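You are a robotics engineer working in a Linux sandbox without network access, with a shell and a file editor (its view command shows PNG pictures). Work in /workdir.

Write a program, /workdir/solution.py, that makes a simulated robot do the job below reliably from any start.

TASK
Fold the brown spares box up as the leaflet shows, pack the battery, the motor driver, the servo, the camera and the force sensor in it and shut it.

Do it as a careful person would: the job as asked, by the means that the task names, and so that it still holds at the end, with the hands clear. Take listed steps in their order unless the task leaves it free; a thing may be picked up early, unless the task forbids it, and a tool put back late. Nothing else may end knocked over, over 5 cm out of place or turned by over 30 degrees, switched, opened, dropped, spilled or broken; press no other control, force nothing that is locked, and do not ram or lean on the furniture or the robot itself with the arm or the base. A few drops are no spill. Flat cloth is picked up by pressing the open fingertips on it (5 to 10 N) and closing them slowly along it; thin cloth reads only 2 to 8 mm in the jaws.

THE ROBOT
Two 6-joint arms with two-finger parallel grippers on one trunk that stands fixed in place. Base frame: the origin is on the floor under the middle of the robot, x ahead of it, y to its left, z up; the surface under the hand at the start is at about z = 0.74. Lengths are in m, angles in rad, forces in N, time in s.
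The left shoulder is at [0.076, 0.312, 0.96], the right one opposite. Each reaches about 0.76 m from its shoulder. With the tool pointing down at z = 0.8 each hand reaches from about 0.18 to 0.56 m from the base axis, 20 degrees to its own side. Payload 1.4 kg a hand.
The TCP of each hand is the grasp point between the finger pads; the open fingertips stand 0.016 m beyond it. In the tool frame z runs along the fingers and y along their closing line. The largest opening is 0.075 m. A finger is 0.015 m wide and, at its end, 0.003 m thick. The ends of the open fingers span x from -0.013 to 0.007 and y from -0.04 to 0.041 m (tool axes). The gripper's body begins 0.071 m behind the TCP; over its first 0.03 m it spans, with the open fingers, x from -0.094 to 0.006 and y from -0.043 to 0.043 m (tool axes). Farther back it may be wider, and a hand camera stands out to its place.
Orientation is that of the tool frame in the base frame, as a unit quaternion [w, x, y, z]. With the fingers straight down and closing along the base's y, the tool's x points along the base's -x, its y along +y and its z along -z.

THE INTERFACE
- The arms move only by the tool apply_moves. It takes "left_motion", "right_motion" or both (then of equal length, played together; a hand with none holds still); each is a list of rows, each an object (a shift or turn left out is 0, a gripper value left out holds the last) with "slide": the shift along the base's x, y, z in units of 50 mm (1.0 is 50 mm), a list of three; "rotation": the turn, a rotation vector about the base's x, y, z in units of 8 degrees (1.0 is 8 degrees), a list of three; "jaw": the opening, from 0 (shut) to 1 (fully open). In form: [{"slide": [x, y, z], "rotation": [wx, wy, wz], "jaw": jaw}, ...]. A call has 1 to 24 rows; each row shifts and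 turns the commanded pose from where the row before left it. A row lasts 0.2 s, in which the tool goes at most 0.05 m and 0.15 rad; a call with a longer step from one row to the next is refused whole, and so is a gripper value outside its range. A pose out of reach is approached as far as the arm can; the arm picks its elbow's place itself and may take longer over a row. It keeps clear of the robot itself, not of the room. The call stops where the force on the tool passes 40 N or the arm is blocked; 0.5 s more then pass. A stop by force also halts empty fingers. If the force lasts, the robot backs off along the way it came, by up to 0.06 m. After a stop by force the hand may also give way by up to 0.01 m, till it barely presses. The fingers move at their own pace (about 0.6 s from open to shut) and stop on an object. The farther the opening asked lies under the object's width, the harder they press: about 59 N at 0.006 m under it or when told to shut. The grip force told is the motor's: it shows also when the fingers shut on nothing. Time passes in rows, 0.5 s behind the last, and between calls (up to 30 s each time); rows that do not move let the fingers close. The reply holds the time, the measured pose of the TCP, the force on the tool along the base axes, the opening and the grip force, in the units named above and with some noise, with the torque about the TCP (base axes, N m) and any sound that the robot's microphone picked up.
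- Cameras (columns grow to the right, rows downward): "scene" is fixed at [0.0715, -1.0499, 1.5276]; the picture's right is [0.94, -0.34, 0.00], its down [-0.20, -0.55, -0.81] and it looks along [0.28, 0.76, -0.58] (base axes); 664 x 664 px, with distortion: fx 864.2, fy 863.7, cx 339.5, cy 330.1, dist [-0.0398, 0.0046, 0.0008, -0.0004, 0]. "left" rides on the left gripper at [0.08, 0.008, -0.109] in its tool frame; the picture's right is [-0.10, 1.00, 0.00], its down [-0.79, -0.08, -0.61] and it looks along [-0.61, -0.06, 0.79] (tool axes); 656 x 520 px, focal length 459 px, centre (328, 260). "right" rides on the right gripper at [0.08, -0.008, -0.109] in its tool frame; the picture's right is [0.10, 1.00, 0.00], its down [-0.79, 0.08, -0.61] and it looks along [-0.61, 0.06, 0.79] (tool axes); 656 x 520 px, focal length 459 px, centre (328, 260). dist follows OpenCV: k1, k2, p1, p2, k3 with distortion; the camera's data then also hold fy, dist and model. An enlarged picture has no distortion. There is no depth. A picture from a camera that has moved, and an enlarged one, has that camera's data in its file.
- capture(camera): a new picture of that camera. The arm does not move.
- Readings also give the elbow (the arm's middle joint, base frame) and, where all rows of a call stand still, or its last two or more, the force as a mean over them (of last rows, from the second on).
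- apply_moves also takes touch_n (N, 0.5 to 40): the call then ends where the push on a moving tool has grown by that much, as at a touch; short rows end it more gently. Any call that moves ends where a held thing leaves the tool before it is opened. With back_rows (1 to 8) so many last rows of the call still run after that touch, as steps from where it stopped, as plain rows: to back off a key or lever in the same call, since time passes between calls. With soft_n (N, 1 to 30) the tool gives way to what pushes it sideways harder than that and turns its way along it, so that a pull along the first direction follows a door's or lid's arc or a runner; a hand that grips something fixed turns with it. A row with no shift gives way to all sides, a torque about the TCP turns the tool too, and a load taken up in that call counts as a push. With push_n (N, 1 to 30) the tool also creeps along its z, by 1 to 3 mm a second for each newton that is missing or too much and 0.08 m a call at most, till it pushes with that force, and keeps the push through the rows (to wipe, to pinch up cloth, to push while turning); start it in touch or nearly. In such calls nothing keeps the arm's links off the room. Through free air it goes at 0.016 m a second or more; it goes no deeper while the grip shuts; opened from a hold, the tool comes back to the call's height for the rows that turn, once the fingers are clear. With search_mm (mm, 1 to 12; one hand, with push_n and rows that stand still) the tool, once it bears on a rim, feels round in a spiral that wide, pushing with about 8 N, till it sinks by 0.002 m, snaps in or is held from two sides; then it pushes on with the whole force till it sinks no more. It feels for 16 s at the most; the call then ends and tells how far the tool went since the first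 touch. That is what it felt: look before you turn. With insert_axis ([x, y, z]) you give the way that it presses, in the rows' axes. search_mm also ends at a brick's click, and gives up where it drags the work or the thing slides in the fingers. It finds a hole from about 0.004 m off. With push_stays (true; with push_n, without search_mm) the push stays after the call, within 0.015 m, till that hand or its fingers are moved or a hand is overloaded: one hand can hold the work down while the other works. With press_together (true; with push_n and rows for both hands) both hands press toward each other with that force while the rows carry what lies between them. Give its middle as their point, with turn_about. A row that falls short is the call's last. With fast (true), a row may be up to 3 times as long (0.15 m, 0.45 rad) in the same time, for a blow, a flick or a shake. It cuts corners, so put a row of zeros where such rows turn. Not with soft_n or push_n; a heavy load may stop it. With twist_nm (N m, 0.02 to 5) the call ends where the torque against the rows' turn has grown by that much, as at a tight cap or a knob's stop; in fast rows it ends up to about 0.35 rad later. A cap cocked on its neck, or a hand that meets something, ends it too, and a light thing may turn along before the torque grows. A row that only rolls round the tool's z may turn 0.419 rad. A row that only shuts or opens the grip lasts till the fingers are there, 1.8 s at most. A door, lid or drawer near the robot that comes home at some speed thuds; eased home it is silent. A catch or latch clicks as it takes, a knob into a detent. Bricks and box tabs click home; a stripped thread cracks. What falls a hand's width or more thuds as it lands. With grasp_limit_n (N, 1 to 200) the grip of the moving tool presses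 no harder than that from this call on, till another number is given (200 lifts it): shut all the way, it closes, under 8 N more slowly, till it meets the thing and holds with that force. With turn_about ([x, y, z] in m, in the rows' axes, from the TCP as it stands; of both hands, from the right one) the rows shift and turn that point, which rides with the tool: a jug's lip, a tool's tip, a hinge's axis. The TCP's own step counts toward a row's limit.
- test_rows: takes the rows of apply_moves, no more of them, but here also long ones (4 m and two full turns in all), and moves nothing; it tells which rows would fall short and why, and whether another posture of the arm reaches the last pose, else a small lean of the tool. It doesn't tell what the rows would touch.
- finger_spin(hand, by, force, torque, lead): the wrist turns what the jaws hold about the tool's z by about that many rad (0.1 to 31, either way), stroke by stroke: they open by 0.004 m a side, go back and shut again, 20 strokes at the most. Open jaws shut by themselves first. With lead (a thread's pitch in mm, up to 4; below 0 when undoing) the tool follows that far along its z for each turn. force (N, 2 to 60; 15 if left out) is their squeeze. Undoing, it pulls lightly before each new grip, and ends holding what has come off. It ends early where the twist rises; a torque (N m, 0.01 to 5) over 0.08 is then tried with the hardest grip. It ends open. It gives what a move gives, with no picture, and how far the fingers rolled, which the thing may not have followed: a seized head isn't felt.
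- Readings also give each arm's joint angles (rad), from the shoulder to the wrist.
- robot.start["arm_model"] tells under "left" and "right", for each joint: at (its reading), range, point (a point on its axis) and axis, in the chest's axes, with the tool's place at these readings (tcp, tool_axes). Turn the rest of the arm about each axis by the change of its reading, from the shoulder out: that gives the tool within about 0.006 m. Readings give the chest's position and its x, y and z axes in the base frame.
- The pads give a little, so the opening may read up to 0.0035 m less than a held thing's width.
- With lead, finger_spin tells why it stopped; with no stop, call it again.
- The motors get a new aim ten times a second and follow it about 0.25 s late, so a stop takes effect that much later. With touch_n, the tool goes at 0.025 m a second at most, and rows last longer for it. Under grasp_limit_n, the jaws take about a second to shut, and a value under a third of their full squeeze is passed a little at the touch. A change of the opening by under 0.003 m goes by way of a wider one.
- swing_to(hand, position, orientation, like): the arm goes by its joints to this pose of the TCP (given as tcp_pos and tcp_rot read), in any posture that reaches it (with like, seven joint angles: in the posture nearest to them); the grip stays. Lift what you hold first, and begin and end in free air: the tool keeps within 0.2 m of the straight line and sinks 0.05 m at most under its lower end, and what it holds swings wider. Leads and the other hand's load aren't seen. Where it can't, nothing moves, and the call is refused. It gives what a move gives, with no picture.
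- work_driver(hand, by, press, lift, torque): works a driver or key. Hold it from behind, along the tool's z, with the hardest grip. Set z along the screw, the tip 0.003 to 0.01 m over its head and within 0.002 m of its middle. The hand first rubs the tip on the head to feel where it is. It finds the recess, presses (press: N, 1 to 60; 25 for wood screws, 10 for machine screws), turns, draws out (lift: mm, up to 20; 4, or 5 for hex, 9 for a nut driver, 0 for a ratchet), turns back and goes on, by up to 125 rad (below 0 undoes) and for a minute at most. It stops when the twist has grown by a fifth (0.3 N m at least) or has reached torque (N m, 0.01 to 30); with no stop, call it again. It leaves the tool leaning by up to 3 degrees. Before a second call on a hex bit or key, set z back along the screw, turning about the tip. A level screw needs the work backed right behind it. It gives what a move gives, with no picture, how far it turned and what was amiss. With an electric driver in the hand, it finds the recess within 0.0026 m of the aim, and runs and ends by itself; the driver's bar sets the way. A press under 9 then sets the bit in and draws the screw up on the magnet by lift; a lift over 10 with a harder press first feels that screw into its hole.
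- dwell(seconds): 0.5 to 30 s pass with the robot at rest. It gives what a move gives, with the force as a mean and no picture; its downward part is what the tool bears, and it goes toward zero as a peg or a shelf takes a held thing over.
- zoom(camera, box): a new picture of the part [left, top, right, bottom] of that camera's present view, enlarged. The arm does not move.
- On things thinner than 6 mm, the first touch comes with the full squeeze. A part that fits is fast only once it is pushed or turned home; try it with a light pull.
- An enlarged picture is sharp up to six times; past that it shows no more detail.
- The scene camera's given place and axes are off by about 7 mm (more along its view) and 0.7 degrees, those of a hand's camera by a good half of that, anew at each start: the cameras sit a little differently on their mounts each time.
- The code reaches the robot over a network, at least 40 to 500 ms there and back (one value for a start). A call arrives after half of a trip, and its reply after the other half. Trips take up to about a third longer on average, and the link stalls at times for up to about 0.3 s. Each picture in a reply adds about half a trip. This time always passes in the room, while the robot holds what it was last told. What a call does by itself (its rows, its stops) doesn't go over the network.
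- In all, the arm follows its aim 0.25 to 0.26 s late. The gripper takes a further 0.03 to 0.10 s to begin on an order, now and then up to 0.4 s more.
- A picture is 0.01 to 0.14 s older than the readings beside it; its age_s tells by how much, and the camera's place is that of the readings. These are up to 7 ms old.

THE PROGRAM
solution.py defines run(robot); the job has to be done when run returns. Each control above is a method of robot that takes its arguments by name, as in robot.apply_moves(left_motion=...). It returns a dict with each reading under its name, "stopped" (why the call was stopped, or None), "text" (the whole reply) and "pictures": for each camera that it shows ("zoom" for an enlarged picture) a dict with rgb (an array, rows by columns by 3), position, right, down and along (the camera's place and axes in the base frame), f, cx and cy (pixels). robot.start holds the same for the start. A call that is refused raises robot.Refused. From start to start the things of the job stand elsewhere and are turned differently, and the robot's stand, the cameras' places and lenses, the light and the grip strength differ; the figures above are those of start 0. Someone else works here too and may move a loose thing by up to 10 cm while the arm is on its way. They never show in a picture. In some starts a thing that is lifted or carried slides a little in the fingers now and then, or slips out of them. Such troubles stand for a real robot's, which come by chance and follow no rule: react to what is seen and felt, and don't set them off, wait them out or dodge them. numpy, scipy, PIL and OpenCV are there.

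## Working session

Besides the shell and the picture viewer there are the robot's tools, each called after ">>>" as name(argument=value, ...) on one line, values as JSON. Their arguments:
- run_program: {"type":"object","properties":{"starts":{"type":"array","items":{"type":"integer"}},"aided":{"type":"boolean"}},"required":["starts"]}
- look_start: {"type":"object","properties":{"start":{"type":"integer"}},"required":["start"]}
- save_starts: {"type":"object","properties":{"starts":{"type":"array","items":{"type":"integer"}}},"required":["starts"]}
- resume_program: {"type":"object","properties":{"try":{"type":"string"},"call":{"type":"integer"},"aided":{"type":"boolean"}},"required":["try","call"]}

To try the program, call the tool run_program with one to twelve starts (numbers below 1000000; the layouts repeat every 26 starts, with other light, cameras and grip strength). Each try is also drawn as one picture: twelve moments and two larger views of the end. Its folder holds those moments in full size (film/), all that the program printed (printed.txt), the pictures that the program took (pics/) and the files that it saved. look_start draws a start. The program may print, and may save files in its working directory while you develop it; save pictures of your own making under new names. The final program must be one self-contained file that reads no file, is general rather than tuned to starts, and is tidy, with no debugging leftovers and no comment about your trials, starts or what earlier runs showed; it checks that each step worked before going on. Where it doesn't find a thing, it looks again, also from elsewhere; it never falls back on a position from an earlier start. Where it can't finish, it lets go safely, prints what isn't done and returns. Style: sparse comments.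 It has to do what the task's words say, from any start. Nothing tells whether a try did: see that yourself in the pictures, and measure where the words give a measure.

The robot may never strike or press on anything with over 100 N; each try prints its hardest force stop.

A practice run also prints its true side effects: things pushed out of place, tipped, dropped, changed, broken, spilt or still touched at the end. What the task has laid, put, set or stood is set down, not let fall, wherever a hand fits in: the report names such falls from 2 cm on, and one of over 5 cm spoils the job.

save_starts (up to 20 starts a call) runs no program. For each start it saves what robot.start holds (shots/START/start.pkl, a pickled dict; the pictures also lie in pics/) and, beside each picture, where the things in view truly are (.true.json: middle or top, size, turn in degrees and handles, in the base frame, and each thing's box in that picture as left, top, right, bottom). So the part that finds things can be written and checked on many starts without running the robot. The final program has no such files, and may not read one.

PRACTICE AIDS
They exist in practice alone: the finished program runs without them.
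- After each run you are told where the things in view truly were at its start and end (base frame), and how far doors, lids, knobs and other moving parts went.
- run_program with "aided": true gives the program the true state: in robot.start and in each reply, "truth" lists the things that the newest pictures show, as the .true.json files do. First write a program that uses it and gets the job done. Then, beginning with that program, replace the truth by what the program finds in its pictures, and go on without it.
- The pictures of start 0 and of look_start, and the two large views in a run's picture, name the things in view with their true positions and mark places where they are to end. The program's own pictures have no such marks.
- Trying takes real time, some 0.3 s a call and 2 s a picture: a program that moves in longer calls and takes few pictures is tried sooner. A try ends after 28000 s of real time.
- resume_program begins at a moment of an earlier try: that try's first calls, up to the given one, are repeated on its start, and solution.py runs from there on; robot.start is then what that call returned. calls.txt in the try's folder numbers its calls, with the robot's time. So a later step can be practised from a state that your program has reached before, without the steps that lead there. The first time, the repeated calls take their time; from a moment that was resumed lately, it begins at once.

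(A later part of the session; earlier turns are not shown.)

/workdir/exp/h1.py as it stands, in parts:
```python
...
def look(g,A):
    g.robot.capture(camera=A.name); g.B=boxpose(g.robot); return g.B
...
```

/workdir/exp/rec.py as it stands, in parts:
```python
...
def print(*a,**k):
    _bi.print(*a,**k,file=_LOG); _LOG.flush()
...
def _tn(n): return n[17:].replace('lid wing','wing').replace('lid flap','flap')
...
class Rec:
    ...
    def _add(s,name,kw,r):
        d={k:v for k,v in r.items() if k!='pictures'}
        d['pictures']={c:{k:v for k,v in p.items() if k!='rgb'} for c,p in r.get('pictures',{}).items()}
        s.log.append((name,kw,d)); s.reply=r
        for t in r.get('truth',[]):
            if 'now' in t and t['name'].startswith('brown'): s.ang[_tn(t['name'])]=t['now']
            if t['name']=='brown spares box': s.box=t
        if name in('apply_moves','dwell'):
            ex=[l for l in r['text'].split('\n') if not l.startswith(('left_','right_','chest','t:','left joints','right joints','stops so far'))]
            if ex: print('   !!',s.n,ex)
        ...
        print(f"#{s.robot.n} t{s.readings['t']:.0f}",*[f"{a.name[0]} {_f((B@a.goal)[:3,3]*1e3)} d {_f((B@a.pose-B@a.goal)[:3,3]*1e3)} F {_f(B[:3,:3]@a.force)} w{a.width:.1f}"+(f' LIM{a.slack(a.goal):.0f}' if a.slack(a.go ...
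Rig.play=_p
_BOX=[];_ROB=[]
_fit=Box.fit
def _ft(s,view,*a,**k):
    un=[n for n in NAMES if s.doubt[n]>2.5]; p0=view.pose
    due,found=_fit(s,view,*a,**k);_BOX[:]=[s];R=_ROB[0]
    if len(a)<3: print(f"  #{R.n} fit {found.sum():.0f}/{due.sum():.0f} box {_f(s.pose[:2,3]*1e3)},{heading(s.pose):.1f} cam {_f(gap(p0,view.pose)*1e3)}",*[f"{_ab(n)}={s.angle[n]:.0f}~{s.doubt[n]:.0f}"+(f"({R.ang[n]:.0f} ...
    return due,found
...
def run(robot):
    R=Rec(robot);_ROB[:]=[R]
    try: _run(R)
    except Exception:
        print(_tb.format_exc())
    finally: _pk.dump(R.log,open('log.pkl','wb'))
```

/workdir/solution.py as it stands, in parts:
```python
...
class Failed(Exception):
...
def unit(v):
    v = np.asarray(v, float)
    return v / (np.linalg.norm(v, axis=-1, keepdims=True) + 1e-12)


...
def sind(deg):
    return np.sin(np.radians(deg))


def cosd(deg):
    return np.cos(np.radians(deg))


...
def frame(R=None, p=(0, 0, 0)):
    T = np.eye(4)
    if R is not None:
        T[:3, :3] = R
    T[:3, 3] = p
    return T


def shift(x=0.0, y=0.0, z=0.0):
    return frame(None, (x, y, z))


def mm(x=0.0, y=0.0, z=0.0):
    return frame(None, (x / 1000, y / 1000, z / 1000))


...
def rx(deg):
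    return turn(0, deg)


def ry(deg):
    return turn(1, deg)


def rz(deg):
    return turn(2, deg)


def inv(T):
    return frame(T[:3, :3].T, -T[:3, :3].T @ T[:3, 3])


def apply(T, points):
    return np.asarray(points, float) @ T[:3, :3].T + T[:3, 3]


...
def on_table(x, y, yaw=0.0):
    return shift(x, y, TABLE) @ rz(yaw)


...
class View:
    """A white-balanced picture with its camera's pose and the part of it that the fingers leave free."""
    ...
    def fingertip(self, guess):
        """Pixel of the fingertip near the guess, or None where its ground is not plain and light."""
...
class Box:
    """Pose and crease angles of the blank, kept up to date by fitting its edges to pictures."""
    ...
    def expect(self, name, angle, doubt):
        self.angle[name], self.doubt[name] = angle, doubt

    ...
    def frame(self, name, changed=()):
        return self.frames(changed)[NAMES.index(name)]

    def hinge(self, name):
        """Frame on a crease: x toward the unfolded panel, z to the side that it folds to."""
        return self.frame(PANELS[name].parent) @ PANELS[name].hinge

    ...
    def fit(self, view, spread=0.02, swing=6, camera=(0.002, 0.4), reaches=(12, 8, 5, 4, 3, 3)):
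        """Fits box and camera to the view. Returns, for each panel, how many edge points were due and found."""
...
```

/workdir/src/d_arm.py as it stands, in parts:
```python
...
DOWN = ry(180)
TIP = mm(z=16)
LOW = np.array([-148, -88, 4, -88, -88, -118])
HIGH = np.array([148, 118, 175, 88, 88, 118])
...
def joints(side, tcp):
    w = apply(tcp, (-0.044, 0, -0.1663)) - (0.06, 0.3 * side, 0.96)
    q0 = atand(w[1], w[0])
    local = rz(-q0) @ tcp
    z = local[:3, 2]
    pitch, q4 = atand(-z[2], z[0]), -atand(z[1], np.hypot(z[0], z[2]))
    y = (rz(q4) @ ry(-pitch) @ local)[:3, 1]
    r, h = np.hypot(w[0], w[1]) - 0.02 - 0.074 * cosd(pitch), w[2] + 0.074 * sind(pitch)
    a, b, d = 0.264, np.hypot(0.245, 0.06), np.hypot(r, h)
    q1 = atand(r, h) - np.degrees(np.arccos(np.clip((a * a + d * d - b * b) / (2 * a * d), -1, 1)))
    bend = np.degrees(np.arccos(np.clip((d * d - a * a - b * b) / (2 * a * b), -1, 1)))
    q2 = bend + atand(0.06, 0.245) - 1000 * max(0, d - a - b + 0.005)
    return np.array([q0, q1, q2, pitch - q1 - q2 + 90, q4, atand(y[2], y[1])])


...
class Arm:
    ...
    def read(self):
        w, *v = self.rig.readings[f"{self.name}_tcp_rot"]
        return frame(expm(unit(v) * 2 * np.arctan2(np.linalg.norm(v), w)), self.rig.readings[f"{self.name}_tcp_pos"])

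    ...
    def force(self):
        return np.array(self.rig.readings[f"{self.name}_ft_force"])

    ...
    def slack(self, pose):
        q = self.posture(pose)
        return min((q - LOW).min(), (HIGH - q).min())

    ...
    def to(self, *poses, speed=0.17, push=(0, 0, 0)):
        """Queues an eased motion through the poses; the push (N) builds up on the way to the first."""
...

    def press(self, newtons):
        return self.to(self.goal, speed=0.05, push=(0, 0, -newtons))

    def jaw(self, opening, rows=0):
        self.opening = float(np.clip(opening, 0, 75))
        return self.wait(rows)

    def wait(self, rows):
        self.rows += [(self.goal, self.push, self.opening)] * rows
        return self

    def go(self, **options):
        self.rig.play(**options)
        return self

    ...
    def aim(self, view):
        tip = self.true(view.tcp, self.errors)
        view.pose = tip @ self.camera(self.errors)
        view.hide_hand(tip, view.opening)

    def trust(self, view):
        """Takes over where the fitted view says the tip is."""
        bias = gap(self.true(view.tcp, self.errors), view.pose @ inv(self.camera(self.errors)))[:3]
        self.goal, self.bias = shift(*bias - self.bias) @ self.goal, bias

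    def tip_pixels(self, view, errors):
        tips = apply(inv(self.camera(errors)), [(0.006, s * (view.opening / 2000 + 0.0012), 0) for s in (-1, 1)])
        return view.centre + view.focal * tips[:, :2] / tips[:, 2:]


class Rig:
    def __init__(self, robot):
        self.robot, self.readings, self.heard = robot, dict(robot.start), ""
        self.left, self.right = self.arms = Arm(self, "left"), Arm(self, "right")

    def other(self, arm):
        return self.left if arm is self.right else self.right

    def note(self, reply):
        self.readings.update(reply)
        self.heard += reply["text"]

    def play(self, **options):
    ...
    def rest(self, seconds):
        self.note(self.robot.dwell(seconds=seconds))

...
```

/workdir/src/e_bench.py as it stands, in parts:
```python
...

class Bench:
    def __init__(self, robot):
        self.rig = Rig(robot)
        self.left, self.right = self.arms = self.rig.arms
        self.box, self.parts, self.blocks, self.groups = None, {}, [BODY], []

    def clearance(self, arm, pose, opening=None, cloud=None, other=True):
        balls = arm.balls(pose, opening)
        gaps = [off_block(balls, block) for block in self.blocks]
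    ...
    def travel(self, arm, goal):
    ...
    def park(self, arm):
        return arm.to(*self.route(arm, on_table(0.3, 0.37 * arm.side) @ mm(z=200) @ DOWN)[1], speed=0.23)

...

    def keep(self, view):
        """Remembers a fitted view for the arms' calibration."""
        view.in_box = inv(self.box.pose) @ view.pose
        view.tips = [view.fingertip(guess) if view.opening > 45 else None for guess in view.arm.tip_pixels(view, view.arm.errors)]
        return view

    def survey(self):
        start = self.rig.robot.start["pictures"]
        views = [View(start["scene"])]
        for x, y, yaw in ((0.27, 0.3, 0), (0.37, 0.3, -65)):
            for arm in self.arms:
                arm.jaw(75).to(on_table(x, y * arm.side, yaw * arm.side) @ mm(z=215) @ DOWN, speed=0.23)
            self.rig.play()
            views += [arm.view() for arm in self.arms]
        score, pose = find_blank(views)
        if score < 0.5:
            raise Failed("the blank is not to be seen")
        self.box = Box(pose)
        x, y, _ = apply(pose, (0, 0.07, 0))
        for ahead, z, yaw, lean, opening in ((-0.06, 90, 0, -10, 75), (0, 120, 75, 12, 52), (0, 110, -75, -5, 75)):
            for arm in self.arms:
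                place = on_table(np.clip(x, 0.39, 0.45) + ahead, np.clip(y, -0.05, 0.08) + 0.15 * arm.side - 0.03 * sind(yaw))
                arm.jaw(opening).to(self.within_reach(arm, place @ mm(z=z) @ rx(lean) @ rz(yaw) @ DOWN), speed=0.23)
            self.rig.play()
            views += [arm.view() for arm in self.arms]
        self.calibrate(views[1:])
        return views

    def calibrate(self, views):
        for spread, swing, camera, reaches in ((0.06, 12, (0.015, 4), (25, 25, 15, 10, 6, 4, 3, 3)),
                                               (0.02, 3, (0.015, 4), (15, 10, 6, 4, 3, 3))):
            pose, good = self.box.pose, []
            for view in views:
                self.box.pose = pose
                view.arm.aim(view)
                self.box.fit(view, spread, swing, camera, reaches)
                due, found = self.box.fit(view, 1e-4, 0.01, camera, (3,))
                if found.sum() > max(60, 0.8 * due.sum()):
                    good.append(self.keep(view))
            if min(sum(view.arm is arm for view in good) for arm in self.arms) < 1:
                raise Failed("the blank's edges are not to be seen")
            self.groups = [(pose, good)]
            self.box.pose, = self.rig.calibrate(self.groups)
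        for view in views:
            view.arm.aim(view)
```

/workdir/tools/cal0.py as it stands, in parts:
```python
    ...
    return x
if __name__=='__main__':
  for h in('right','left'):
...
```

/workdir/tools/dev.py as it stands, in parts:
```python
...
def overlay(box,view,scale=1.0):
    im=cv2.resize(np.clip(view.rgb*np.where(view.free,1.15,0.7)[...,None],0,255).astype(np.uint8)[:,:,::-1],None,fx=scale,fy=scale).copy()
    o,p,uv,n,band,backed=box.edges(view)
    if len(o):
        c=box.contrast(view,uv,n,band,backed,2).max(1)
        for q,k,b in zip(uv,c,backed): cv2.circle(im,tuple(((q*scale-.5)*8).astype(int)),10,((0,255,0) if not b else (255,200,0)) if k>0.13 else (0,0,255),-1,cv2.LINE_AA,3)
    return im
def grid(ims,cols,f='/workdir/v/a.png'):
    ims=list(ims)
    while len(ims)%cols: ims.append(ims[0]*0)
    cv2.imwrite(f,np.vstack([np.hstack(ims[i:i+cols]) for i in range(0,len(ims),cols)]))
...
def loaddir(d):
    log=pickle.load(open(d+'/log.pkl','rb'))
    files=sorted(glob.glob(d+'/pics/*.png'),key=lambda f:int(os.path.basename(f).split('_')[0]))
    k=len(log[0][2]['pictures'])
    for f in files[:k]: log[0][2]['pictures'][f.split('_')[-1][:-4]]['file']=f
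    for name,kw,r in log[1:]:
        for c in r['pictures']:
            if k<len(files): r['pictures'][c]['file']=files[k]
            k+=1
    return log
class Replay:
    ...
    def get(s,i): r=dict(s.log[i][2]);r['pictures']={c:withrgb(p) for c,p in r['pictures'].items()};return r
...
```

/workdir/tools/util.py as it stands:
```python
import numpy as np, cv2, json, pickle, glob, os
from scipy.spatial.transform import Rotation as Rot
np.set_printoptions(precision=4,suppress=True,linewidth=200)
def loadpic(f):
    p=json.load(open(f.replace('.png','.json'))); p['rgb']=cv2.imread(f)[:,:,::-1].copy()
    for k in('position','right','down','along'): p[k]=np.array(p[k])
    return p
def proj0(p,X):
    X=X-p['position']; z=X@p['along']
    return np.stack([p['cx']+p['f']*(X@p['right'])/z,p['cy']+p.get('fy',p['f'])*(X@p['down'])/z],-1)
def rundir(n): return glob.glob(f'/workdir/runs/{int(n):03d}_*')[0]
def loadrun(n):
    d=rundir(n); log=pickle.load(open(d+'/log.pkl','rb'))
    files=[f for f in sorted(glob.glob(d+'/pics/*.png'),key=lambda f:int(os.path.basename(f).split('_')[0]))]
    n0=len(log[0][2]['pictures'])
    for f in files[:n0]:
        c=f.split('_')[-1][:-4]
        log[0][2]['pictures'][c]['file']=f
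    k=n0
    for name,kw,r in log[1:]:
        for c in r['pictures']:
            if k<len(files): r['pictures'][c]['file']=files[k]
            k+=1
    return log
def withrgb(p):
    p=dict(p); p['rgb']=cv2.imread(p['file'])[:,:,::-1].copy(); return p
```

```bash
cd /workdir && ./py <<'E'
import re
p='src/d_arm.py';s=open(p).read()
s=s.replace("0.0012), 0)","0.0019), 0)")
open(p,'w').write(s)
p='src/e_bench.py';s=open(p).read()
a=s.index("    def keep(self");b=s.index("    def survey")
s=s[:a]+'''    def look(self, arm, spread=0.012, swing=4):
        """Ends the queued motion, takes a picture and updates the box and the hand's place from it."""
        self.rig.play()
        view = arm.view()
        before = self.box.pose, dict(self.box.angle), dict(self.box.doubt)
        for wider in (1, 3):
            due, found = self.box.fit(view, min(0.08, wider * spread), min(20, wider * swing))
            if found.sum() > max(25, 0.6 * due.sum()):
                arm.trust(view)
                break
            self.box.pose, self.box.angle, self.box.doubt = before[0], dict(before[1]), dict(before[2])
            arm.aim(view)
        return view

'''+s[b:]
s=s.replace("good.append(self.keep(view))","good.append(Sighting(view, self.box))")
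s=s.replace("class Bench:",'''class Sighting:
    """What a fitted view tells about its arm's errors."""

    def __init__(self, view, box):
        self.arm, self.tcp, self.opening, self.covariance = view.arm, view.tcp, view.opening, view.covariance
        self.centre, self.focal, self.in_box = view.centre, view.focal, inv(box.pose) @ view.pose
        self.tips = [view.fingertip(guess) if view.opening > 45 else None for guess in self.arm.tip_pixels(view, self.arm.errors)]


class Bench:''')
open(p,'w').write(s)
p='exp/rec.py';s=open(p).read()
s=s.replace("Rig.play=_p",'''        if _BENCH:
            f=_io.BytesIO();_P(f).dump(_BENCH[0]);_STATES[s.robot.n]=f.getvalue()
Rig.play=_p
import io as _io, base64 as _b64
_STATES={};_BENCH=[]
class _P(_pk.Pickler):
    def persistent_id(s,o):
        if isinstance(o,Rec): return 'robot'
        if isinstance(o,type) and globals().get(o.__name__) is o and o.__module__==Rig.__module__: return o.__name__
class _U(_pk.Unpickler):
    def persistent_load(s,k): return _ROB[0] if k=='robot' else globals()[k]
_binit=Bench.__init__
def _bi2(s,r): _binit(s,r);_BENCH[:]=[s]
Bench.__init__=_bi2
def resumed(robot):
    b=_U(_io.BytesIO(_b64.b64decode(_STATE))).load();_BENCH[:]=[b];_BOX[:]=[b.box];robot.n=_CALL;b.rig.readings=dict(robot.start)
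    return b''')
s=s.replace("finally: _pk.dump(R.log,open('log.pkl','wb'))","finally: _pk.dump(R.log,open('log.pkl','wb'));_pk.dump(_STATES,open('states.pkl','wb'));_pk.dump(_FITS,open('fits.pkl','wb'))")
s=s.replace("    due,found=_fit(s,view,*a,**k);_BOX[:]=[s];R=_ROB[0]\n","""    pre=(s.pose,dict(s.angle),dict(s.doubt))
    due,found=_fit(s,view,*a,**k);_BOX[:]=[s];R=_ROB[0]
    if len(a)<3:
        _FITS.append(dict(n=R.n,i=len(R.log)-1,pre=pre,cam0=p0,args=a,post=(s.pose,dict(s.angle),dict(s.doubt)),cam=view.pose,free=np.packbits(view.free),truth=dict(R.ang),fresh=R.fresh,box=R.box))
""")
s=s.replace("_BOX=[];","_FITS=[];_BOX=[];")
s=s.replace("        for t in r.get('truth',[]):\n","        s.fresh=[_tn(t['name']) for t in r.get('truth',[])]\n        for t in r.get('truth',[]):\n")
open(p,'w').write(s)
p='src/d_arm.py';s=open(p).read()
s=s.replace('''self.robot, self.readings, self.heard = robot, dict(robot.start), ""''','''self.robot, self.readings, self.heard = robot, {}, ""
        self.note(robot.start)''')
s=s.replace('''        self.readings.update(reply)
        self.heard += reply["text"]''','''        self.readings.update(reply, pictures=None)''').replace('''self.robot, self.readings, self.heard = robot, {}, ""''','self.robot, self.readings = robot, {}')
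open(p,'w').write(s)
E
cat > mk <<'E'
#!/bin/bash
# mk NAME [RUNDIRPREFIX CALL]
cat src/[a-y]_*.py exp/$1.py exp/rec.py > solution.py
[ -n "$2" ] && python3 - <<P >> solution.py
import pickle,glob,base64
S=pickle.load(open(glob.glob('runs/$2*')[0]+'/states.pkl','rb'))
print('_CALL=$3;_STATE=',base64.b64encode(S[$3]))
P
python3 -m py_compile solution.py
E
cat > tools/fits.py <<'E'
# fits.py [runprefix|-] [cols] [scale] [calls...]: overlays of the fits of a run
from dev import *
def fitviews(d):
    log=loaddir(d);out=[]
    for f in pickle.load(open(d+'/fits.pkl','rb')):
        p=list(log[f['i']][2]['pictures'].values())
        if p: f['pic']=p[0];out.append(f)
    return out
def restore(f,key='post'):
    v=View(withrgb(f['pic']));v.pose=f['cam' if key=='post' else 'cam0'];v.free=np.unpackbits(f['free'])[:v.free.size].reshape(v.free.shape)>0
    b=Box(f[key][0]);b.angle,b.doubt=dict(f[key][1]),dict(f[key][2]);return b,v
if __name__=='__main__':
    A=sys.argv[1:]+['-','3','0.7'][len(sys.argv)-1:]
    d=sorted(glob.glob('runs/*' if A[0]=='-' else f'runs/{A[0]}*'))[-1]
    F={f['n']:f for f in fitviews(d)};ims=[]
    for n,f in F.items():
        if A[3:] and str(n) not in A[3:]: continue
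        im=overlay(*restore(f),float(A[2]));cv2.putText(im,str(n),(5,25),0,0.8,(255,0,255),2);ims.append(im)
    grid(ims,int(A[1]))
E
cat > lg <<'E'
#!/bin/bash
d=$(ls -d runs/${1}* | tail -1); cut -c1-220 $d/log.txt | tail -n ${2:-200}
E
chmod +x lg
cat > src/g_fold.py <<'E'
# Folding.

class Stance:
    """A hand with its jaws across a crease. Places are in mm in the crease's frame; a positive lean is inward."""

    def __init__(self, box, arm, name, along, flip, sway):
        self.box, self.arm, self.name, self.along = box, arm, name, along
        self.grip = rx(sway) @ rz(flip) @ DOWN
        self.cost = 0.25 * abs(sway) + 0.06 * abs(along)

    def at(self, x, z, lean, beside=0.0):
        return self.box.hinge(self.name) @ mm(x, self.along, z) @ ry(-lean) @ mm(beside) @ self.grip

    def holding(self, angle, radius):
        return self.at(radius * cosd(angle), radius * sind(angle), angle - 90)


class Folder(Bench):
    def possible(self, arm, pose, opening):
        return arm.slack(pose) > 1.5 and self.clearance(arm, pose, opening, other=self.rig.other(arm).push.any()) > 0.003

    def stance(self, name, poses, leans, opening, places, sways):
        """The stance that gets farthest through the leans, and the last lean that it reaches."""
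        best = (-np.inf, None, None)
        stances = [Stance(self.box, arm, name, *rest) for arm in self.arms for rest in itertools.product(places, (90, -90), sways)]
        for stance in sorted(stances, key=lambda stance: stance.cost):
            if leans[-1] - stance.cost + 3 < best[0]:
                break
            reached = list(itertools.takewhile(lambda lean: self.possible(stance.arm, poses(stance, lean), opening), leans))
            if reached:
                ease = min(15, *(stance.arm.slack(poses(stance, lean)) for lean in reached)) / 5
                best = max(best, (reached[-1] - stance.cost + ease, stance, reached[-1]), key=lambda entry: entry[0])
        if best[1] is None:
            raise Failed(f"the {name} is out of reach")
        return best[1:]

    def bear(self, arm, newtons):
        """Presses down until the reading shows about that force."""
        arm.press(0.6 * newtons).go()
        for _ in range(3):
            lack = newtons - arm.force[2]
            if abs(lack) < 4:
                break
            arm.press(np.clip(0.7 * lack - arm.push[2], 0.3 * newtons, 1.3 * newtons)).go()

    def pry(self, name, width):
        """Lifts a flat panel's edge: one finger holds the blank down, the other bites the edge, the hand rolls."""
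        stance, lean = self.stance(name, lambda stance, lean: stance.at(width - 70, 1.5 + 30 * (lean < 0), lean, 36),
                                   range(-2, 35, 4), 75, (0, -25, 25, -50, 50), (0, -8, 8, -16, 16))
        arm = stance.arm
        print('pry', name, arm.name, stance.along, stance.cost, lean)
        self.travel(arm.jaw(75), stance.at(width - 32, 28, -2))
        self.look(arm)
        arm.to(stance.at(width - 32, 6, -2)).to(stance.at(width - 32, 0, -2), speed=0.04)
        self.bear(arm, 22)
        arm.jaw(52, 4).go(grasp_limit_n=15)
        heel, grip = width - arm.width, arm.width
        for roll in np.linspace(0, lean, 5)[1:]:
            edge = roll + np.degrees(np.arcsin(-heel * sind(roll) / width))
            span = np.hypot(width * cosd(edge) - heel, width * sind(edge))
            arm.jaw(span - 10).to(stance.at(width - 32 - grip / 2, 1.5, roll, span / 2), speed=0.04, push=arm.push).go()
        self.box.expect(name, 20, 8)
        arm.jaw(75, 2).to(stance.at(width - 32, 35, 0)).go(grasp_limit_n=200)
        self.look(arm)

    def scoop(self, name, width):
        """Closes the jaws on a raised panel so that it stands up between them, and folds it over."""
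        angle = self.box.angle[name]
        stance, lean = self.stance(name, lambda stance, lean: stance.holding(90 + lean, 30) if lean > 0 else stance.at(width - 18, 20, -8),
                                   range(0, 46, 5), 40, (0, -25, 25, -50, 50), (0, -10, 10, -20, 20))
        arm = stance.arm
        print('scoop', name, arm.name, stance.along, stance.cost, lean)
        x = width * cosd(angle) + 5
        self.travel(arm.jaw(50), stance.at(x, width * sind(angle) + 12, 0, -25))
        arm.to(stance.at(x, 0, -8, -25), speed=0.08).go()
        depth = width * sind(angle)
        arm.jaw(0).to(stance.at(x - 5, 0, -8, -10), speed=0.08).wait(1).go()
        for angle in (50, 65, 80, 90, 110, 90 + lean):
            tilt = min(angle, 90)
            span = (3 + depth * cosd(tilt)) / sind(tilt)
            pose = stance.at(width * cosd(angle) + 1.5 - span / 2, width * sind(angle) - depth, 0) if angle < 90 else stance.holding(angle, width - depth)
            arm.to(pose, speed=0.045, push=(0, 0, -4)).go()
        self.box.expect(name, 65, 10)
        arm.to(stance.holding(80, width - depth), push=arm.push).jaw(40, 2).jaw(75).to(stance.at(10, width + 25, 0))
        self.look(arm)


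E
cat > exp/f1.py <<'E'
def drag(b,arm,goal):
    for _ in range(3):
        d=(goal[:2,3]-b.box.pose[:2,3])
        if np.linalg.norm(d)<0.012: break
        P=frame(DOWN[:3,:3],apply(b.box.pose,(0,0.04,0.003)))
        b.travel(arm.jaw(75),mm(z=40)@P).to(P).press(8)
        d=d+0.02*unit(d)
        arm.to(shift(*d)@P,speed=0.08,push=arm.push).go()
        b.box.pose=shift(*(arm.pose-P)[:2,3])@b.box.pose
        arm.to(arm.pose).to(mm(z=90)@arm.goal);b.look(arm,0.03,6)
def run(robot):
    b=Folder(robot);b.survey()
    b.park(b.left).go()
    drag(b,b.right,on_table(0.37,0.0))
    b.pry('right side',48)
    b.scoop('right side',48)
E
./mk f1
```

```text
(no output)
```

>>> run_program(starts=[7], aided=true)

```text
start 7: the program ran to its end; ended at 36 s after 18 calls; force stops 1, the hardest at 48 N; side effects: none; picture: runs/026_start7/film.png
truly, at the start (base frame, m): brown spares box middle [0.429, -0.003, 0.741], turned 4.0 degrees; battery middle [0.605, 0.455, 0.749], turned 95.0 degrees; brown spares box inside top [0.428, -0.001, 0.743], turned 4.0 degrees; motor driver middle [0.534, 0.351, 0.749], turned -92.0 degrees; servo middle [0.293, -0.195, 0.75], turned -96.0 degrees; camera middle [0.519, -0.249, 0.75], turned -110.0 degrees; force sensor middle [0.336, 0.433, 0.749], turned -4.0 degrees; brown spares box left lid wing middle [0.309, 0.209, 0.741], turned to 0.0 degrees (shut 90.0, open 0.0); brown spares box lid middle [0.415, 0.213, 0.741], turned to 0.0 degrees (shut 90.0, open 0.0); brown spares box left back ear middle [0.306, 0.099, 0.741], turned to 0.0 degrees (shut 90.0, open 0.0); brown spares box lid flap middle [0.408, 0.313, 0.741], turned to 0.0 degrees (shut 90.0, open 0.0); brown spares box back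 wall middle [0.421, 0.107, 0.741], turned to -0.0 degrees (shut 90.0, open 0.0); brown spares box right lid wing middle [0.52, 0.223, 0.741], turned to 0.0 degrees (shut 90.0, open 0.0); brown spares box left side middle [0.313, -0.011, 0.741], turned to 0.0 degrees (shut 90.0, open 0.0); brown spares box right back ear middle [0.537, 0.114, 0.741], turned to 0.0 degrees (shut 90.0, open 0.0); top tool chest drawer middle [0.611, -0.7, 0.872], slid to 0.0 (shut 0.0, open 0.375)
truly, at the end (base frame, m): brown spares box middle [0.43, -0.003, 0.741], turned 4.0 degrees; battery middle [0.605, 0.455, 0.749], turned 95.0 degrees; brown spares box inside top [0.43, -0.001, 0.743], turned 4.0 degrees; motor driver middle [0.534, 0.351, 0.749], turned -92.0 degrees; camera middle [0.519, -0.249, 0.75], turned -110.0 degrees; force sensor middle [0.336, 0.433, 0.749], turned -4.0 degrees; brown spares box back wall middle [0.423, 0.108, 0.741], turned to 0.1 degrees (shut 90.0, open 0.0); brown spares box left side middle [0.315, -0.01, 0.742], turned to 0.1 degrees (shut 90.0, open 0.0); brown spares box left back ear middle [0.307, 0.1, 0.742], turned to 0.2 degrees (shut 90.0, open 0.0); brown spares box front wall middle [0.437, -0.113, 0.742], turned to 0.0 degrees (shut 90.0, open 0.0); brown spares box right side middle [0.545, 0.005, 0.742], turned to 0.1 degrees (shut 90.0, open 0.0); brown spares box left front ear middle [0.322, -0.123, 0.742], turned to 0.0 degrees (shut 90.0, open 0.0); brown spares box right back ear middle [0.538, 0.115, 0.742], turned to 0.2 degrees (shut 90.0, open 0.0); brown spares box wall top middle [0.439, -0.141, 0.742], turned to -0.0 degrees (shut 90.0, open 0.0); brown spares box lid middle [0.416, 0.213, 0.742], turned to -0.0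 degrees (shut 90.0, open 0.0); brown spares box inner wall middle [0.441, -0.167, 0.742], turned to -0.0 degrees (shut 90.0, open 0.0)
truly, parts that move: brown spares box left lid wing turns from 90 (shut) to 0 (open) degrees: 0 at the start, 0 to 0 on the way, 0 at the end; brown spares box lid turns from 90 (shut) to 0 (open) degrees: 0 at the start, 0 to 0 on the way, -0 at the end; brown spares box left back ear turns from 90 (shut) to 0 (open) degrees: 0 at the start, 0 to 0.2 on the way, 0.2 at the end; brown spares box lid flap turns from 90 (shut) to 0 (open) degrees: 0 at the start, 0 to 0 on the way, 0 at the end; brown spares box back wall turns from 90 (shut) to 0 (open) degrees: -0 at the start, -0 to 0.1 on the way, 0.1 at the end; brown spares box right lid wing turns from 90 (shut) to 0 (open) degrees: 0 at the start, 0 to 0 on the way, 0 at the end; brown spares box left side turns from 90 (shut) to 0 (open) degrees: 0 at the start, 0 to 0.1 on the way, 0.1 at the end; brown spares box right back ear turns from 90 (shut) to 0 (open) degrees: 0 at the start, 0 to 0.2 on the way, 0.2 at the end
```

```bash
cd /workdir && ./lg | tail -n +6; ./py tools/fits.py
```

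```text
#16 t29 l -96,377,200 d 2,0,-1 F 3,0,1 w75.1 | box 429,-3,4
   !! 18 ['stopped in row 14 (right hand): the force on the tool passed its limit at 48 N (the readings are from after the stop); the commanded pose is now the measured one']
#18 t36 r 10,57,32 d 0,0,0 F -2,-2,14 w74.8 | box 430,-3,4
Traceback (most recent call last):
  File "solution.py", line 1009, in run
    try: _run(R)
         ~~~~^^^
  File "solution.py", line 934, in run
    drag(b,b.right,on_table(0.37,0.0))
    ~~~~^^^^^^^^^^^^^^^^^^^^^^^^^^^^^^
  File "solution.py", line 928, in drag
    arm.to(shift(*d)@P,speed=0.08,push=arm.push).go()
    ~~~~~~~~~~~~~~~~~~~~~~~~~~~~~~~~~~~~~~~~~~~~~~~^^
  File "solution.py", line 600, in go
    self.rig.play(**options)
    ~~~~~~~~~~~~~^^^^^^^^^^^
  File "solution.py", line 974, in _p
    try: _play(s,**k)
         ~~~~~^^^^^^^
  File "solution.py", line 659, in play
    raise Stopped(reply["stopped"] or f"the {short[0].name} arm fell short")
<run_path>.Stopped: stopped in row 14 (right hand): the force on the tool passed its limit at 48 N (the readings are from after the stop); the commanded pose is now the measured one
Traceback (most recent call last):
  File "/workdir/tools/fits.py", line 19, in <module>
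    grid(ims,int(A[1]))
    ~~~~^^^^^^^^^^^^^^^
  File "/workdir/tools/dev.py", line 14, in grid
    cv2.imwrite(f,np.vstack([np.hstack(ims[i:i+cols]) for i in range(0,len(ims),cols)]))
                  ~~~~~~~~~^^^^^^^^^^^^^^^^^^^^^^^^^^^^^^^^^^^^^^^^^^^^^^^^^^^^^^^^^^^^
ValueError: need at least one array to concatenate
```

```bash
cd /workdir && ./py <<'E'
p='src/d_arm.py';s=open(p).read()
s=s.replace('''    def press(self''','''    def land(self, pose):
        return self.to(mm(z=8) @ pose, speed=0.14).to(pose, speed=0.021)

    def press(self''')
open(p,'w').write(s)
p='src/g_fold.py';s=open(p).read()
s=s.replace("arm.to(stance.at(width - 32, 6, -2)).to(stance.at(width - 32, 0, -2), speed=0.04)","arm.land(stance.at(width - 32, 0, -2))").replace("arm.to(stance.at(x, 0, -8, -25), speed=0.08)","arm.land(stance.at(x, 0, -8, -25))")
open(p,'w').write(s)
p='exp/f1.py';s=open(p).read()
s=s.replace(".to(P).press(8)",".land(P).press(6).go()").replace("b=Folder(robot);b.survey()\n    b.park(b.left).go()","b=resumed(robot)")
open(p,'w').write(s)
E
./mk f1 026 16
```

```text
(no output)
```

>>> resume_program(try="026_start7", call=16, aided=true)

```text
start 7: the program ran to its end; ended at 37 s after 2 calls; force stops 1, the hardest at 47 N; side effects: none; picture: runs/027_start7/film.png
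truly, at the start (base frame, m): brown spares box middle [0.429, -0.003, 0.741], turned 4.0 degrees; battery middle [0.605, 0.455, 0.749], turned 95.0 degrees; brown spares box inside top [0.428, -0.001, 0.743], turned 4.0 degrees; motor driver middle [0.534, 0.351, 0.749], turned -92.0 degrees; servo middle [0.293, -0.195, 0.75], turned -96.0 degrees; camera middle [0.519, -0.249, 0.75], turned -110.0 degrees; force sensor middle [0.336, 0.433, 0.749], turned -4.0 degrees; brown spares box left lid wing middle [0.309, 0.209, 0.741], turned to 0.0 degrees (shut 90.0, open 0.0); brown spares box lid middle [0.415, 0.213, 0.741], turned to 0.0 degrees (shut 90.0, open 0.0); brown spares box left back ear middle [0.306, 0.099, 0.741], turned to 0.0 degrees (shut 90.0, open 0.0); brown spares box lid flap middle [0.408, 0.313, 0.741], turned to 0.0 degrees (shut 90.0, open 0.0); brown spares box back wall middle [0.421, 0.107, 0.741], turned to -0.0 degrees (shut 90.0, open 0.0); brown spares box right lid wing middle [0.52, 0.223, 0.741], turned to 0.0 degrees (shut 90.0, open 0.0); brown spares box left side middle [0.313, -0.011, 0.741], turned to 0.0 degrees (shut 90.0, open 0.0); brown spares box right back ear middle [0.537, 0.114, 0.741], turned to 0.0 degrees (shut 90.0, open 0.0); top tool chest drawer middle [0.611, -0.7, 0.872], slid to 0.0 (shut 0.0, open 0.375)
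truly, at the end (base frame, m): brown spares box middle [0.431, -0.002, 0.741], turned 4.0 degrees; battery middle [0.605, 0.455, 0.749], turned 95.0 degrees; brown spares box inside top [0.431, 0.0, 0.743], turned 4.0 degrees; motor driver middle [0.534, 0.351, 0.749], turned -92.0 degrees; camera middle [0.519, -0.249, 0.75], turned -110.0 degrees; force sensor middle [0.336, 0.433, 0.749], turned -4.0 degrees; brown spares box back wall middle [0.423, 0.108, 0.741], turned to 0.1 degrees (shut 90.0, open 0.0); brown spares box left side middle [0.316, -0.01, 0.742], turned to 0.2 degrees (shut 90.0, open 0.0); brown spares box left back ear middle [0.308, 0.1, 0.742], turned to 0.1 degrees (shut 90.0, open 0.0); brown spares box front wall middle [0.439, -0.113, 0.742], turned to 0.1 degrees (shut 90.0, open 0.0); brown spares box right side middle [0.547, 0.006, 0.742], turned to 0.1 degrees (shut 90.0, open 0.0); brown spares box right back ear middle [0.539, 0.116, 0.742], turned to 0.1 degrees (shut 90.0, open 0.0); brown spares box left front ear middle [0.324, -0.122, 0.742], turned to 0.0 degrees (shut 90.0, open 0.0); brown spares box wall top middle [0.441, -0.14, 0.742], turned to -0.0 degrees (shut 90.0, open 0.0); brown spares box lid middle [0.416, 0.214, 0.742], turned to -0.1 degrees (shut 90.0, open 0.0); brown spares box inner wall middle [0.443, -0.167, 0.742], turned to -0.0 degrees (shut 90.0, open 0.0)
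truly, parts that move: brown spares box left lid wing turns from 90 (shut) to 0 (open) degrees: 0 at the start, 0 to 0 on the way, 0 at the end; brown spares box lid turns from 90 (shut) to 0 (open) degrees: 0 at the start, -0.1 to 0 on the way, -0.1 at the end; brown spares box left back ear turns from 90 (shut) to 0 (open) degrees: 0 at the start, 0 to 0.1 on the way, 0.1 at the end; brown spares box lid flap turns from 90 (shut) to 0 (open) degrees: 0 at the start, 0 to 0 on the way, 0 at the end; brown spares box back wall turns from 90 (shut) to 0 (open) degrees: -0 at the start, -0 to 0.1 on the way, 0.1 at the end; brown spares box right lid wing turns from 90 (shut) to 0 (open) degrees: 0 at the start, 0 to 0 on the way, 0 at the end; brown spares box left side turns from 90 (shut) to 0 (open) degrees: 0 at the start, 0 to 0.2 on the way, 0.2 at the end; brown spares box right back ear turns from 90 (shut) to 0 (open) degrees: 0 at the start, 0 to 0.1 on the way, 0.1 at the end
```

```bash
cd /workdir && ./lg; ./py tools/fits.py 2>&1 | tail -1
```

```text
#17 t35 r 0,40,3 d 9,4,34 F -4,-4,-0 w74.9 LIM-9 | box 429,-3,4
   !! 18 ['stopped in row 6 (right hand): the force on the tool passed its limit at 47 N (the readings are from after the stop); the commanded pose is now the measured one']
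#18 t37 r 11,60,35 d 0,0,0 F -3,-2,15 w74.8 | box 431,-2,4
Traceback (most recent call last):
  File "solution.py", line 1011, in run
    try: _run(R)
         ~~~~^^^
  File "solution.py", line 936, in run
    drag(b,b.right,on_table(0.37,0.0))
    ~~~~^^^^^^^^^^^^^^^^^^^^^^^^^^^^^^
  File "solution.py", line 931, in drag
    arm.to(shift(*d)@P,speed=0.08,push=arm.push).go()
    ~~~~~~~~~~~~~~~~~~~~~~~~~~~~~~~~~~~~~~~~~~~~~~~^^
  File "solution.py", line 603, in go
    self.rig.play(**options)
    ~~~~~~~~~~~~~^^^^^^^^^^^
  File "solution.py", line 976, in _p
    try: _play(s,**k)
         ~~~~~^^^^^^^
  File "solution.py", line 662, in play
    raise Stopped(reply["stopped"] or f"the {short[0].name} arm fell short")
<run_path>.Stopped: stopped in row 6 (right hand): the force on the tool passed its limit at 47 N (the readings are from after the stop); the commanded pose is now the measured one

ValueError: need at least one array to concatenate
```

```bash
cd /workdir && sed -i 's/ - 1000 \* max(0, d - a - b + 0.005)//; s/LOW = np.array(\[-148, -88, 4,/LOW = np.array([-148, -88, 28,/' src/d_arm.py && sed -i 's/P=frame(DOWN\[:3,:3\],apply(b.box.pose,(0,0.04,0.003)))/P=frame((rz(-60)@DOWN)[:3,:3],apply(b.box.pose,(-0.03,0.05,0.003)))/' exp/f1.py && ./mk f1 026 16
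```

```text
(no output)
```

>>> resume_program(try="026_start7", call=16, aided=true)

```text
start 7: the program ran to its end; ended at 85 s after 29 calls; force stops 0; side effects: none; picture: runs/028_start7/film.png
truly, at the start (base frame, m): brown spares box middle [0.429, -0.003, 0.741], turned 4.0 degrees; battery middle [0.605, 0.455, 0.749], turned 95.0 degrees; brown spares box inside top [0.428, -0.001, 0.743], turned 4.0 degrees; motor driver middle [0.534, 0.351, 0.749], turned -92.0 degrees; servo middle [0.293, -0.195, 0.75], turned -96.0 degrees; camera middle [0.519, -0.249, 0.75], turned -110.0 degrees; force sensor middle [0.336, 0.433, 0.749], turned -4.0 degrees; brown spares box left lid wing middle [0.309, 0.209, 0.741], turned to 0.0 degrees (shut 90.0, open 0.0); brown spares box lid middle [0.415, 0.213, 0.741], turned to 0.0 degrees (shut 90.0, open 0.0); brown spares box left back ear middle [0.306, 0.099, 0.741], turned to 0.0 degrees (shut 90.0, open 0.0); brown spares box lid flap middle [0.408, 0.313, 0.741], turned to 0.0 degrees (shut 90.0, open 0.0); brown spares box back wall middle [0.421, 0.107, 0.741], turned to -0.0 degrees (shut 90.0, open 0.0); brown spares box right lid wing middle [0.52, 0.223, 0.741], turned to 0.0 degrees (shut 90.0, open 0.0); brown spares box left side middle [0.313, -0.011, 0.741], turned to 0.0 degrees (shut 90.0, open 0.0); brown spares box right back ear middle [0.537, 0.114, 0.741], turned to 0.0 degrees (shut 90.0, open 0.0); top tool chest drawer middle [0.611, -0.7, 0.872], slid to 0.0 (shut 0.0, open 0.375)
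truly, at the end (base frame, m): brown spares box middle [0.378, -0.006, 0.741], turned 3.0 degrees; battery middle [0.605, 0.455, 0.749], turned 95.0 degrees; brown spares box inside top [0.378, -0.004, 0.743], turned 3.0 degrees; motor driver middle [0.534, 0.351, 0.749], turned -92.0 degrees; servo middle [0.274, -0.2, 0.75], turned -77.0 degrees; camera middle [0.519, -0.249, 0.75], turned -110.0 degrees; force sensor middle [0.336, 0.433, 0.749], turned -4.0 degrees; brown spares box right side middle [0.478, -0.001, 0.764], turned to 68.9 degrees (shut 90.0, open 0.0); brown spares box right back ear middle [0.473, 0.109, 0.764], turned to -0.6 degrees (shut 90.0, open 0.0); brown spares box right front ear middle [0.484, -0.113, 0.764], turned to -0.6 degrees (shut 90.0, open 0.0); brown spares box back wall middle [0.373, 0.105, 0.742], turned to 0.1 degrees (shut 90.0, open 0.0); brown spares box front wall middle [0.384, -0.117, 0.742], turned to 0.1 degrees (shut 90.0, open 0.0); brown spares box wall top middle [0.385, -0.144, 0.742], turned to 0.1 degrees (shut 90.0, open 0.0); brown spares box inner wall middle [0.386, -0.171, 0.742], turned to 0.0 degrees (shut 90.0, open 0.0); brown spares box left side middle [0.263, -0.012, 0.742], turned to 0.2 degrees (shut 90.0, open 0.0); brown spares box right lid wing middle [0.473, 0.218, 0.742], turned to 0.0 degrees (shut 90.0, open 0.0)
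truly, parts that move: brown spares box left lid wing turns from 90 (shut) to 0 (open) degrees: 0 at the start, 0 to 0.1 on the way, 0.1 at the end; brown spares box lid turns from 90 (shut) to 0 (open) degrees: 0 at the start, -0.6 to 0 on the way, -0.1 at the end; brown spares box left back ear turns from 90 (shut) to 0 (open) degrees: 0 at the start, 0 to 0.2 on the way, 0.2 at the end; brown spares box lid flap turns from 90 (shut) to 0 (open) degrees: 0 at the start, 0 to 0 on the way, 0 at the end; brown spares box back wall turns from 90 (shut) to 0 (open) degrees: -0 at the start, -0 to 0.5 on the way, 0.1 at the end; brown spares box right lid wing turns from 90 (shut) to 0 (open) degrees: 0 at the start, 0 to 0 on the way, 0 at the end; brown spares box left side turns from 90 (shut) to 0 (open) degrees: 0 at the start, 0 to 0.2 on the way, 0.2 at the end; brown spares box right back ear turns from 90 (shut) to 0 (open) degrees: 0 at the start, -0.6 to 0.2 on the way, -0.6 at the end
```

```bash
cd /workdir && ./lg; ./py tools/fits.py 2>&1 | tail -1
```

```text
#17 t33 r -30,50,3 d -0,-0,-0 F -1,-3,9 w74.9 | box 429,-3,4
#18 t35 r -113,52,3 d 22,9,5 F 7,-2,16 w74.3 | box 373,5,2
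#19 t38 r -30,50,98 d 0,-1,-3 F 0,0,-3 w74.9 | box 372,5,2
  #20 fit 154/166 box 375,12,3.8 cam 0,0,-3,-6,4,0
#21 t41 r -30,50,3 d -1,-3,-1 F -4,-4,7 w74.8 | box 372,5,2
#22 t43 r -45,20,3 d 9,14,0 F 5,4,8 w75.0 | box 369,-2,3
#23 t45 r -30,50,93 d -1,-1,-2 F 3,1,-3 w75.1 | box 369,-2,3
  #24 fit 136/149 box 372,4,4.5 cam 0,0,-3,-7,4,-0
pry right side left 0 2.0 34
#25 t49 r -101,-367,200 d 0,-1,-1 F 3,1,0 w75.1 | box 369,-2,3
#26 t53 l 107,-0,29 d -1,1,0 F -6,4,1 w75.2 | box 369,-2,3
  #27 fit 117/134 box 374,3,4.7 cam 0,-0,-1,5,-2,0
#28 t55 l 108,0,1 d -3,1,-4 F 4,-3,20 w74.9 | box 369,-2,3
#29 t61 l 108,0,1 d -2,0,-4 F 2,-2,20 w66.4 | box 372,-2,3
#30 t62 l 107,0,8 d -4,1,-4 F 3,-1,21 w66.0 | box 372,-2,3 rs=15
#31 t64 l 106,0,13 d -4,2,-4 F 1,-2,21 w64.2 | box 372,-2,3 rs=27
#32 t65 l 103,0,17 d -2,3,-4 F -0,-0,14 w55.2 | box 370,-2,3 rs=13
#33 t66 l 100,0,20 d -2,4,-5 F 1,-1,15 w51.4 | box 371,-2,3
#34 t69 l 108,0,36 d 1,-0,2 F -6,6,0 w75.0 | box 366,-1,3
#34 t69 | box 366,-1,3
  #35 fit 131/137 box 372,4,4.8 cam -0,-0,-1,6,-2,0 rs=12~1(13)
scoop right side left 0 5.0 45
#36 t72 l 119,-0,5 d -0,0,2 F 0,-1,0 w50.1 | box 366,-1,3
#37 t74 l 129,0,3 d -7,-2,13 F -3,3,14 w11.8 | box 364,-1,3 rs=30
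#38 t75 l 118,-0,28 d -5,-1,2 F 3,-1,11 w7.3 | box 364,-1,3 rs=52
#39 t76 l 109,-0,35 d -6,-1,2 F 3,-1,11 w4.7 | box 364,-1,3 rs=67
#40 t77 l 99,0,39 d -8,-0,2 F -1,2,11 w2.0 | box 364,-1,3 rs=84
#41 t78 l 91,0,39 d -3,-1,1 F 3,0,11 w1.9 | box 364,-1,3 rs=87
#42 t79 l 79,0,37 d -2,-1,2 F -2,-2,12 w1.8 | box 367,-4,3 rs=109
#43 t80 l 65,-0,28 d 1,-2,2 F 0,-1,5 w1.8 | box 372,-5,3 rs=135
#44 t85 l 101,0,74 d -1,-0,-2 F 5,-3,0 w74.8 | box 378,-6,3 rs=69
  #45 fit 132/154 box 380,-1,5.3 cam 0,-0,-2,8,2,0 rs=65~1(69)
```

```bash
cd /workdir && ./py tools/fits.py - 2 1.2 35 45
```

```text
(no output)
```

View /workdir/v/a.png

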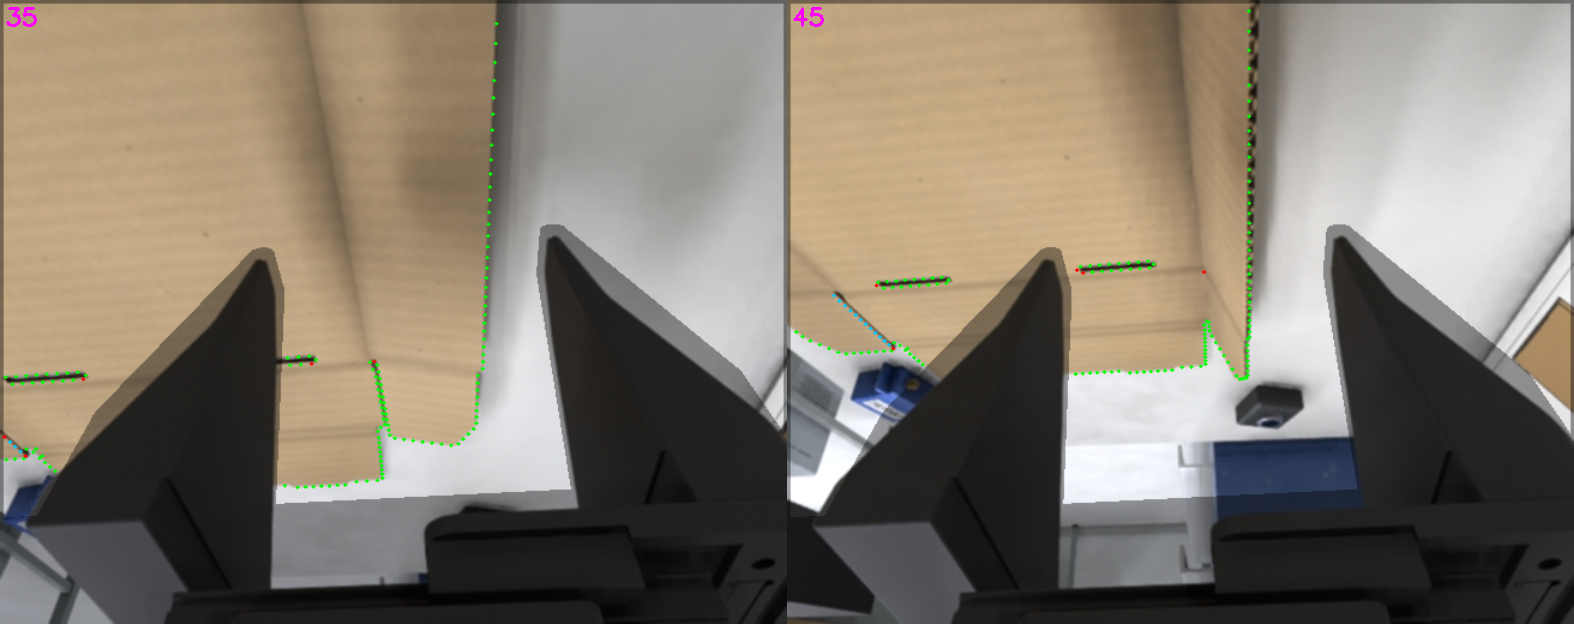

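```bash
cd /workdir && ./py <<'E'
p='src/g_fold.py';s=open(p).read()
a=s.index("        arm.jaw(52, 4)")
s=s[:a]+'''        arm.jaw(54, 3).go(grasp_limit_n=bite)
        heel = width - 32 - arm.width / 2
        behind = arm.width - width
        for roll in np.linspace(0, lean, 7)[1:]:
            edge = roll + np.degrees(np.arcsin(behind * sind(roll) / width))
            span = np.hypot(width * cosd(edge) + behind, width * sind(edge))
            arm.jaw(span - 10).step(stance.at(heel, 1.5, roll, span / 2))
        arm.wait(hold).go()
        self.box.expect(name, 20, 8)
        arm.jaw(75, 1).to(stance.at(width - 32, 35, 0)).go(grasp_limit_n=200)
        self.look(arm)

    def bend(self, name, width, angle, seconds=0):
        """Closes the jaws on a raised panel so that it stands between them, and folds it over."""
        start = self.box.angle[name]
        stance, lean = self.stance(name, lambda stance, lean: stance.holding(90 + lean, 30) if lean > 0 else stance.at(width * cosd(start) - 10, 20, -8),
                                   range(0, 36, 5), 40, (0, -25, 25, -50, 50), (0, -10, 10, -20, 20))
        arm = stance.arm
        print('bend', name, arm.name, stance.along, stance.cost, lean)
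        x, z = width * cosd(start), width * sind(start)
        depth, room = min(z, 18), 5 if start < 35 else 12
        self.travel(arm.jaw(45), stance.at(x + room, z + 12, -8, -22))
        arm.land(stance.at(x + room - depth * sind(8), z - depth, -8, -22))
        arm.to(stance.at(x - depth * sind(8), z - depth, -8, -8), speed=0.12).jaw(0, 1)
        rising = [stance.at(width * cosd(a) - depth * cosd(a) / sind(a) / 2, width * sind(a) - depth, 0) for a in (45, 60, 75) if a > start]
        radius = width - depth
        arm.to(*rising, stance.holding(90, radius), speed=0.06, push=(0, 0, -3)).go()
        arm.to(*(stance.holding(90 + lean * s, radius) for s in (0.5, 1)), speed=0.06, push=arm.push).go()
        for s in np.linspace(0, 1, 8)[1:]:
            now, opening = 90 + lean + s * (angle - 90 - lean), 2 + 38 * s
            arm.jaw(opening).step(stance.at(radius * cosd(now) + 1.5 * sind(now), radius * sind(now) - 1.5 * cosd(now), lean * (1 - s) - 8 * s, -opening / 2))
        arm.go()
        if seconds:
            self.rig.rest(seconds)
        self.box.expect(name, 0.55 * angle, 8)
        arm.to(stance.at(10, radius, -8, -20), stance.at(20, width + 25, 0, -20), speed=0.1).jaw(75, 1)
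        self.look(arm)


'''
s=s.replace("def pry(self, name, width):","def pry(self, name, width, bite=15, hold=1):")
open(p,'w').write(s)
p='src/d_arm.py';s=open(p).read()
s=s.replace('''    def land(self''','''    def step(self, pose):
        self.goal = pose
        return self.wait(1)

    def land(self''')
open(p,'w').write(s)
E
cat > exp/f2.py <<'E'
def run(robot):
    b=resumed(robot);b.look(b.left)
    b.bend('right side',48,160)
    b.pry('left side',48,25)
    b.bend('left side',48,150,10)
E
./mk f2 028 44; tail -3 runs/028*/calls.txt
```

```text
43 80.4 s apply_moves
44 84.8 s apply_moves
45 84.8 s capture
```

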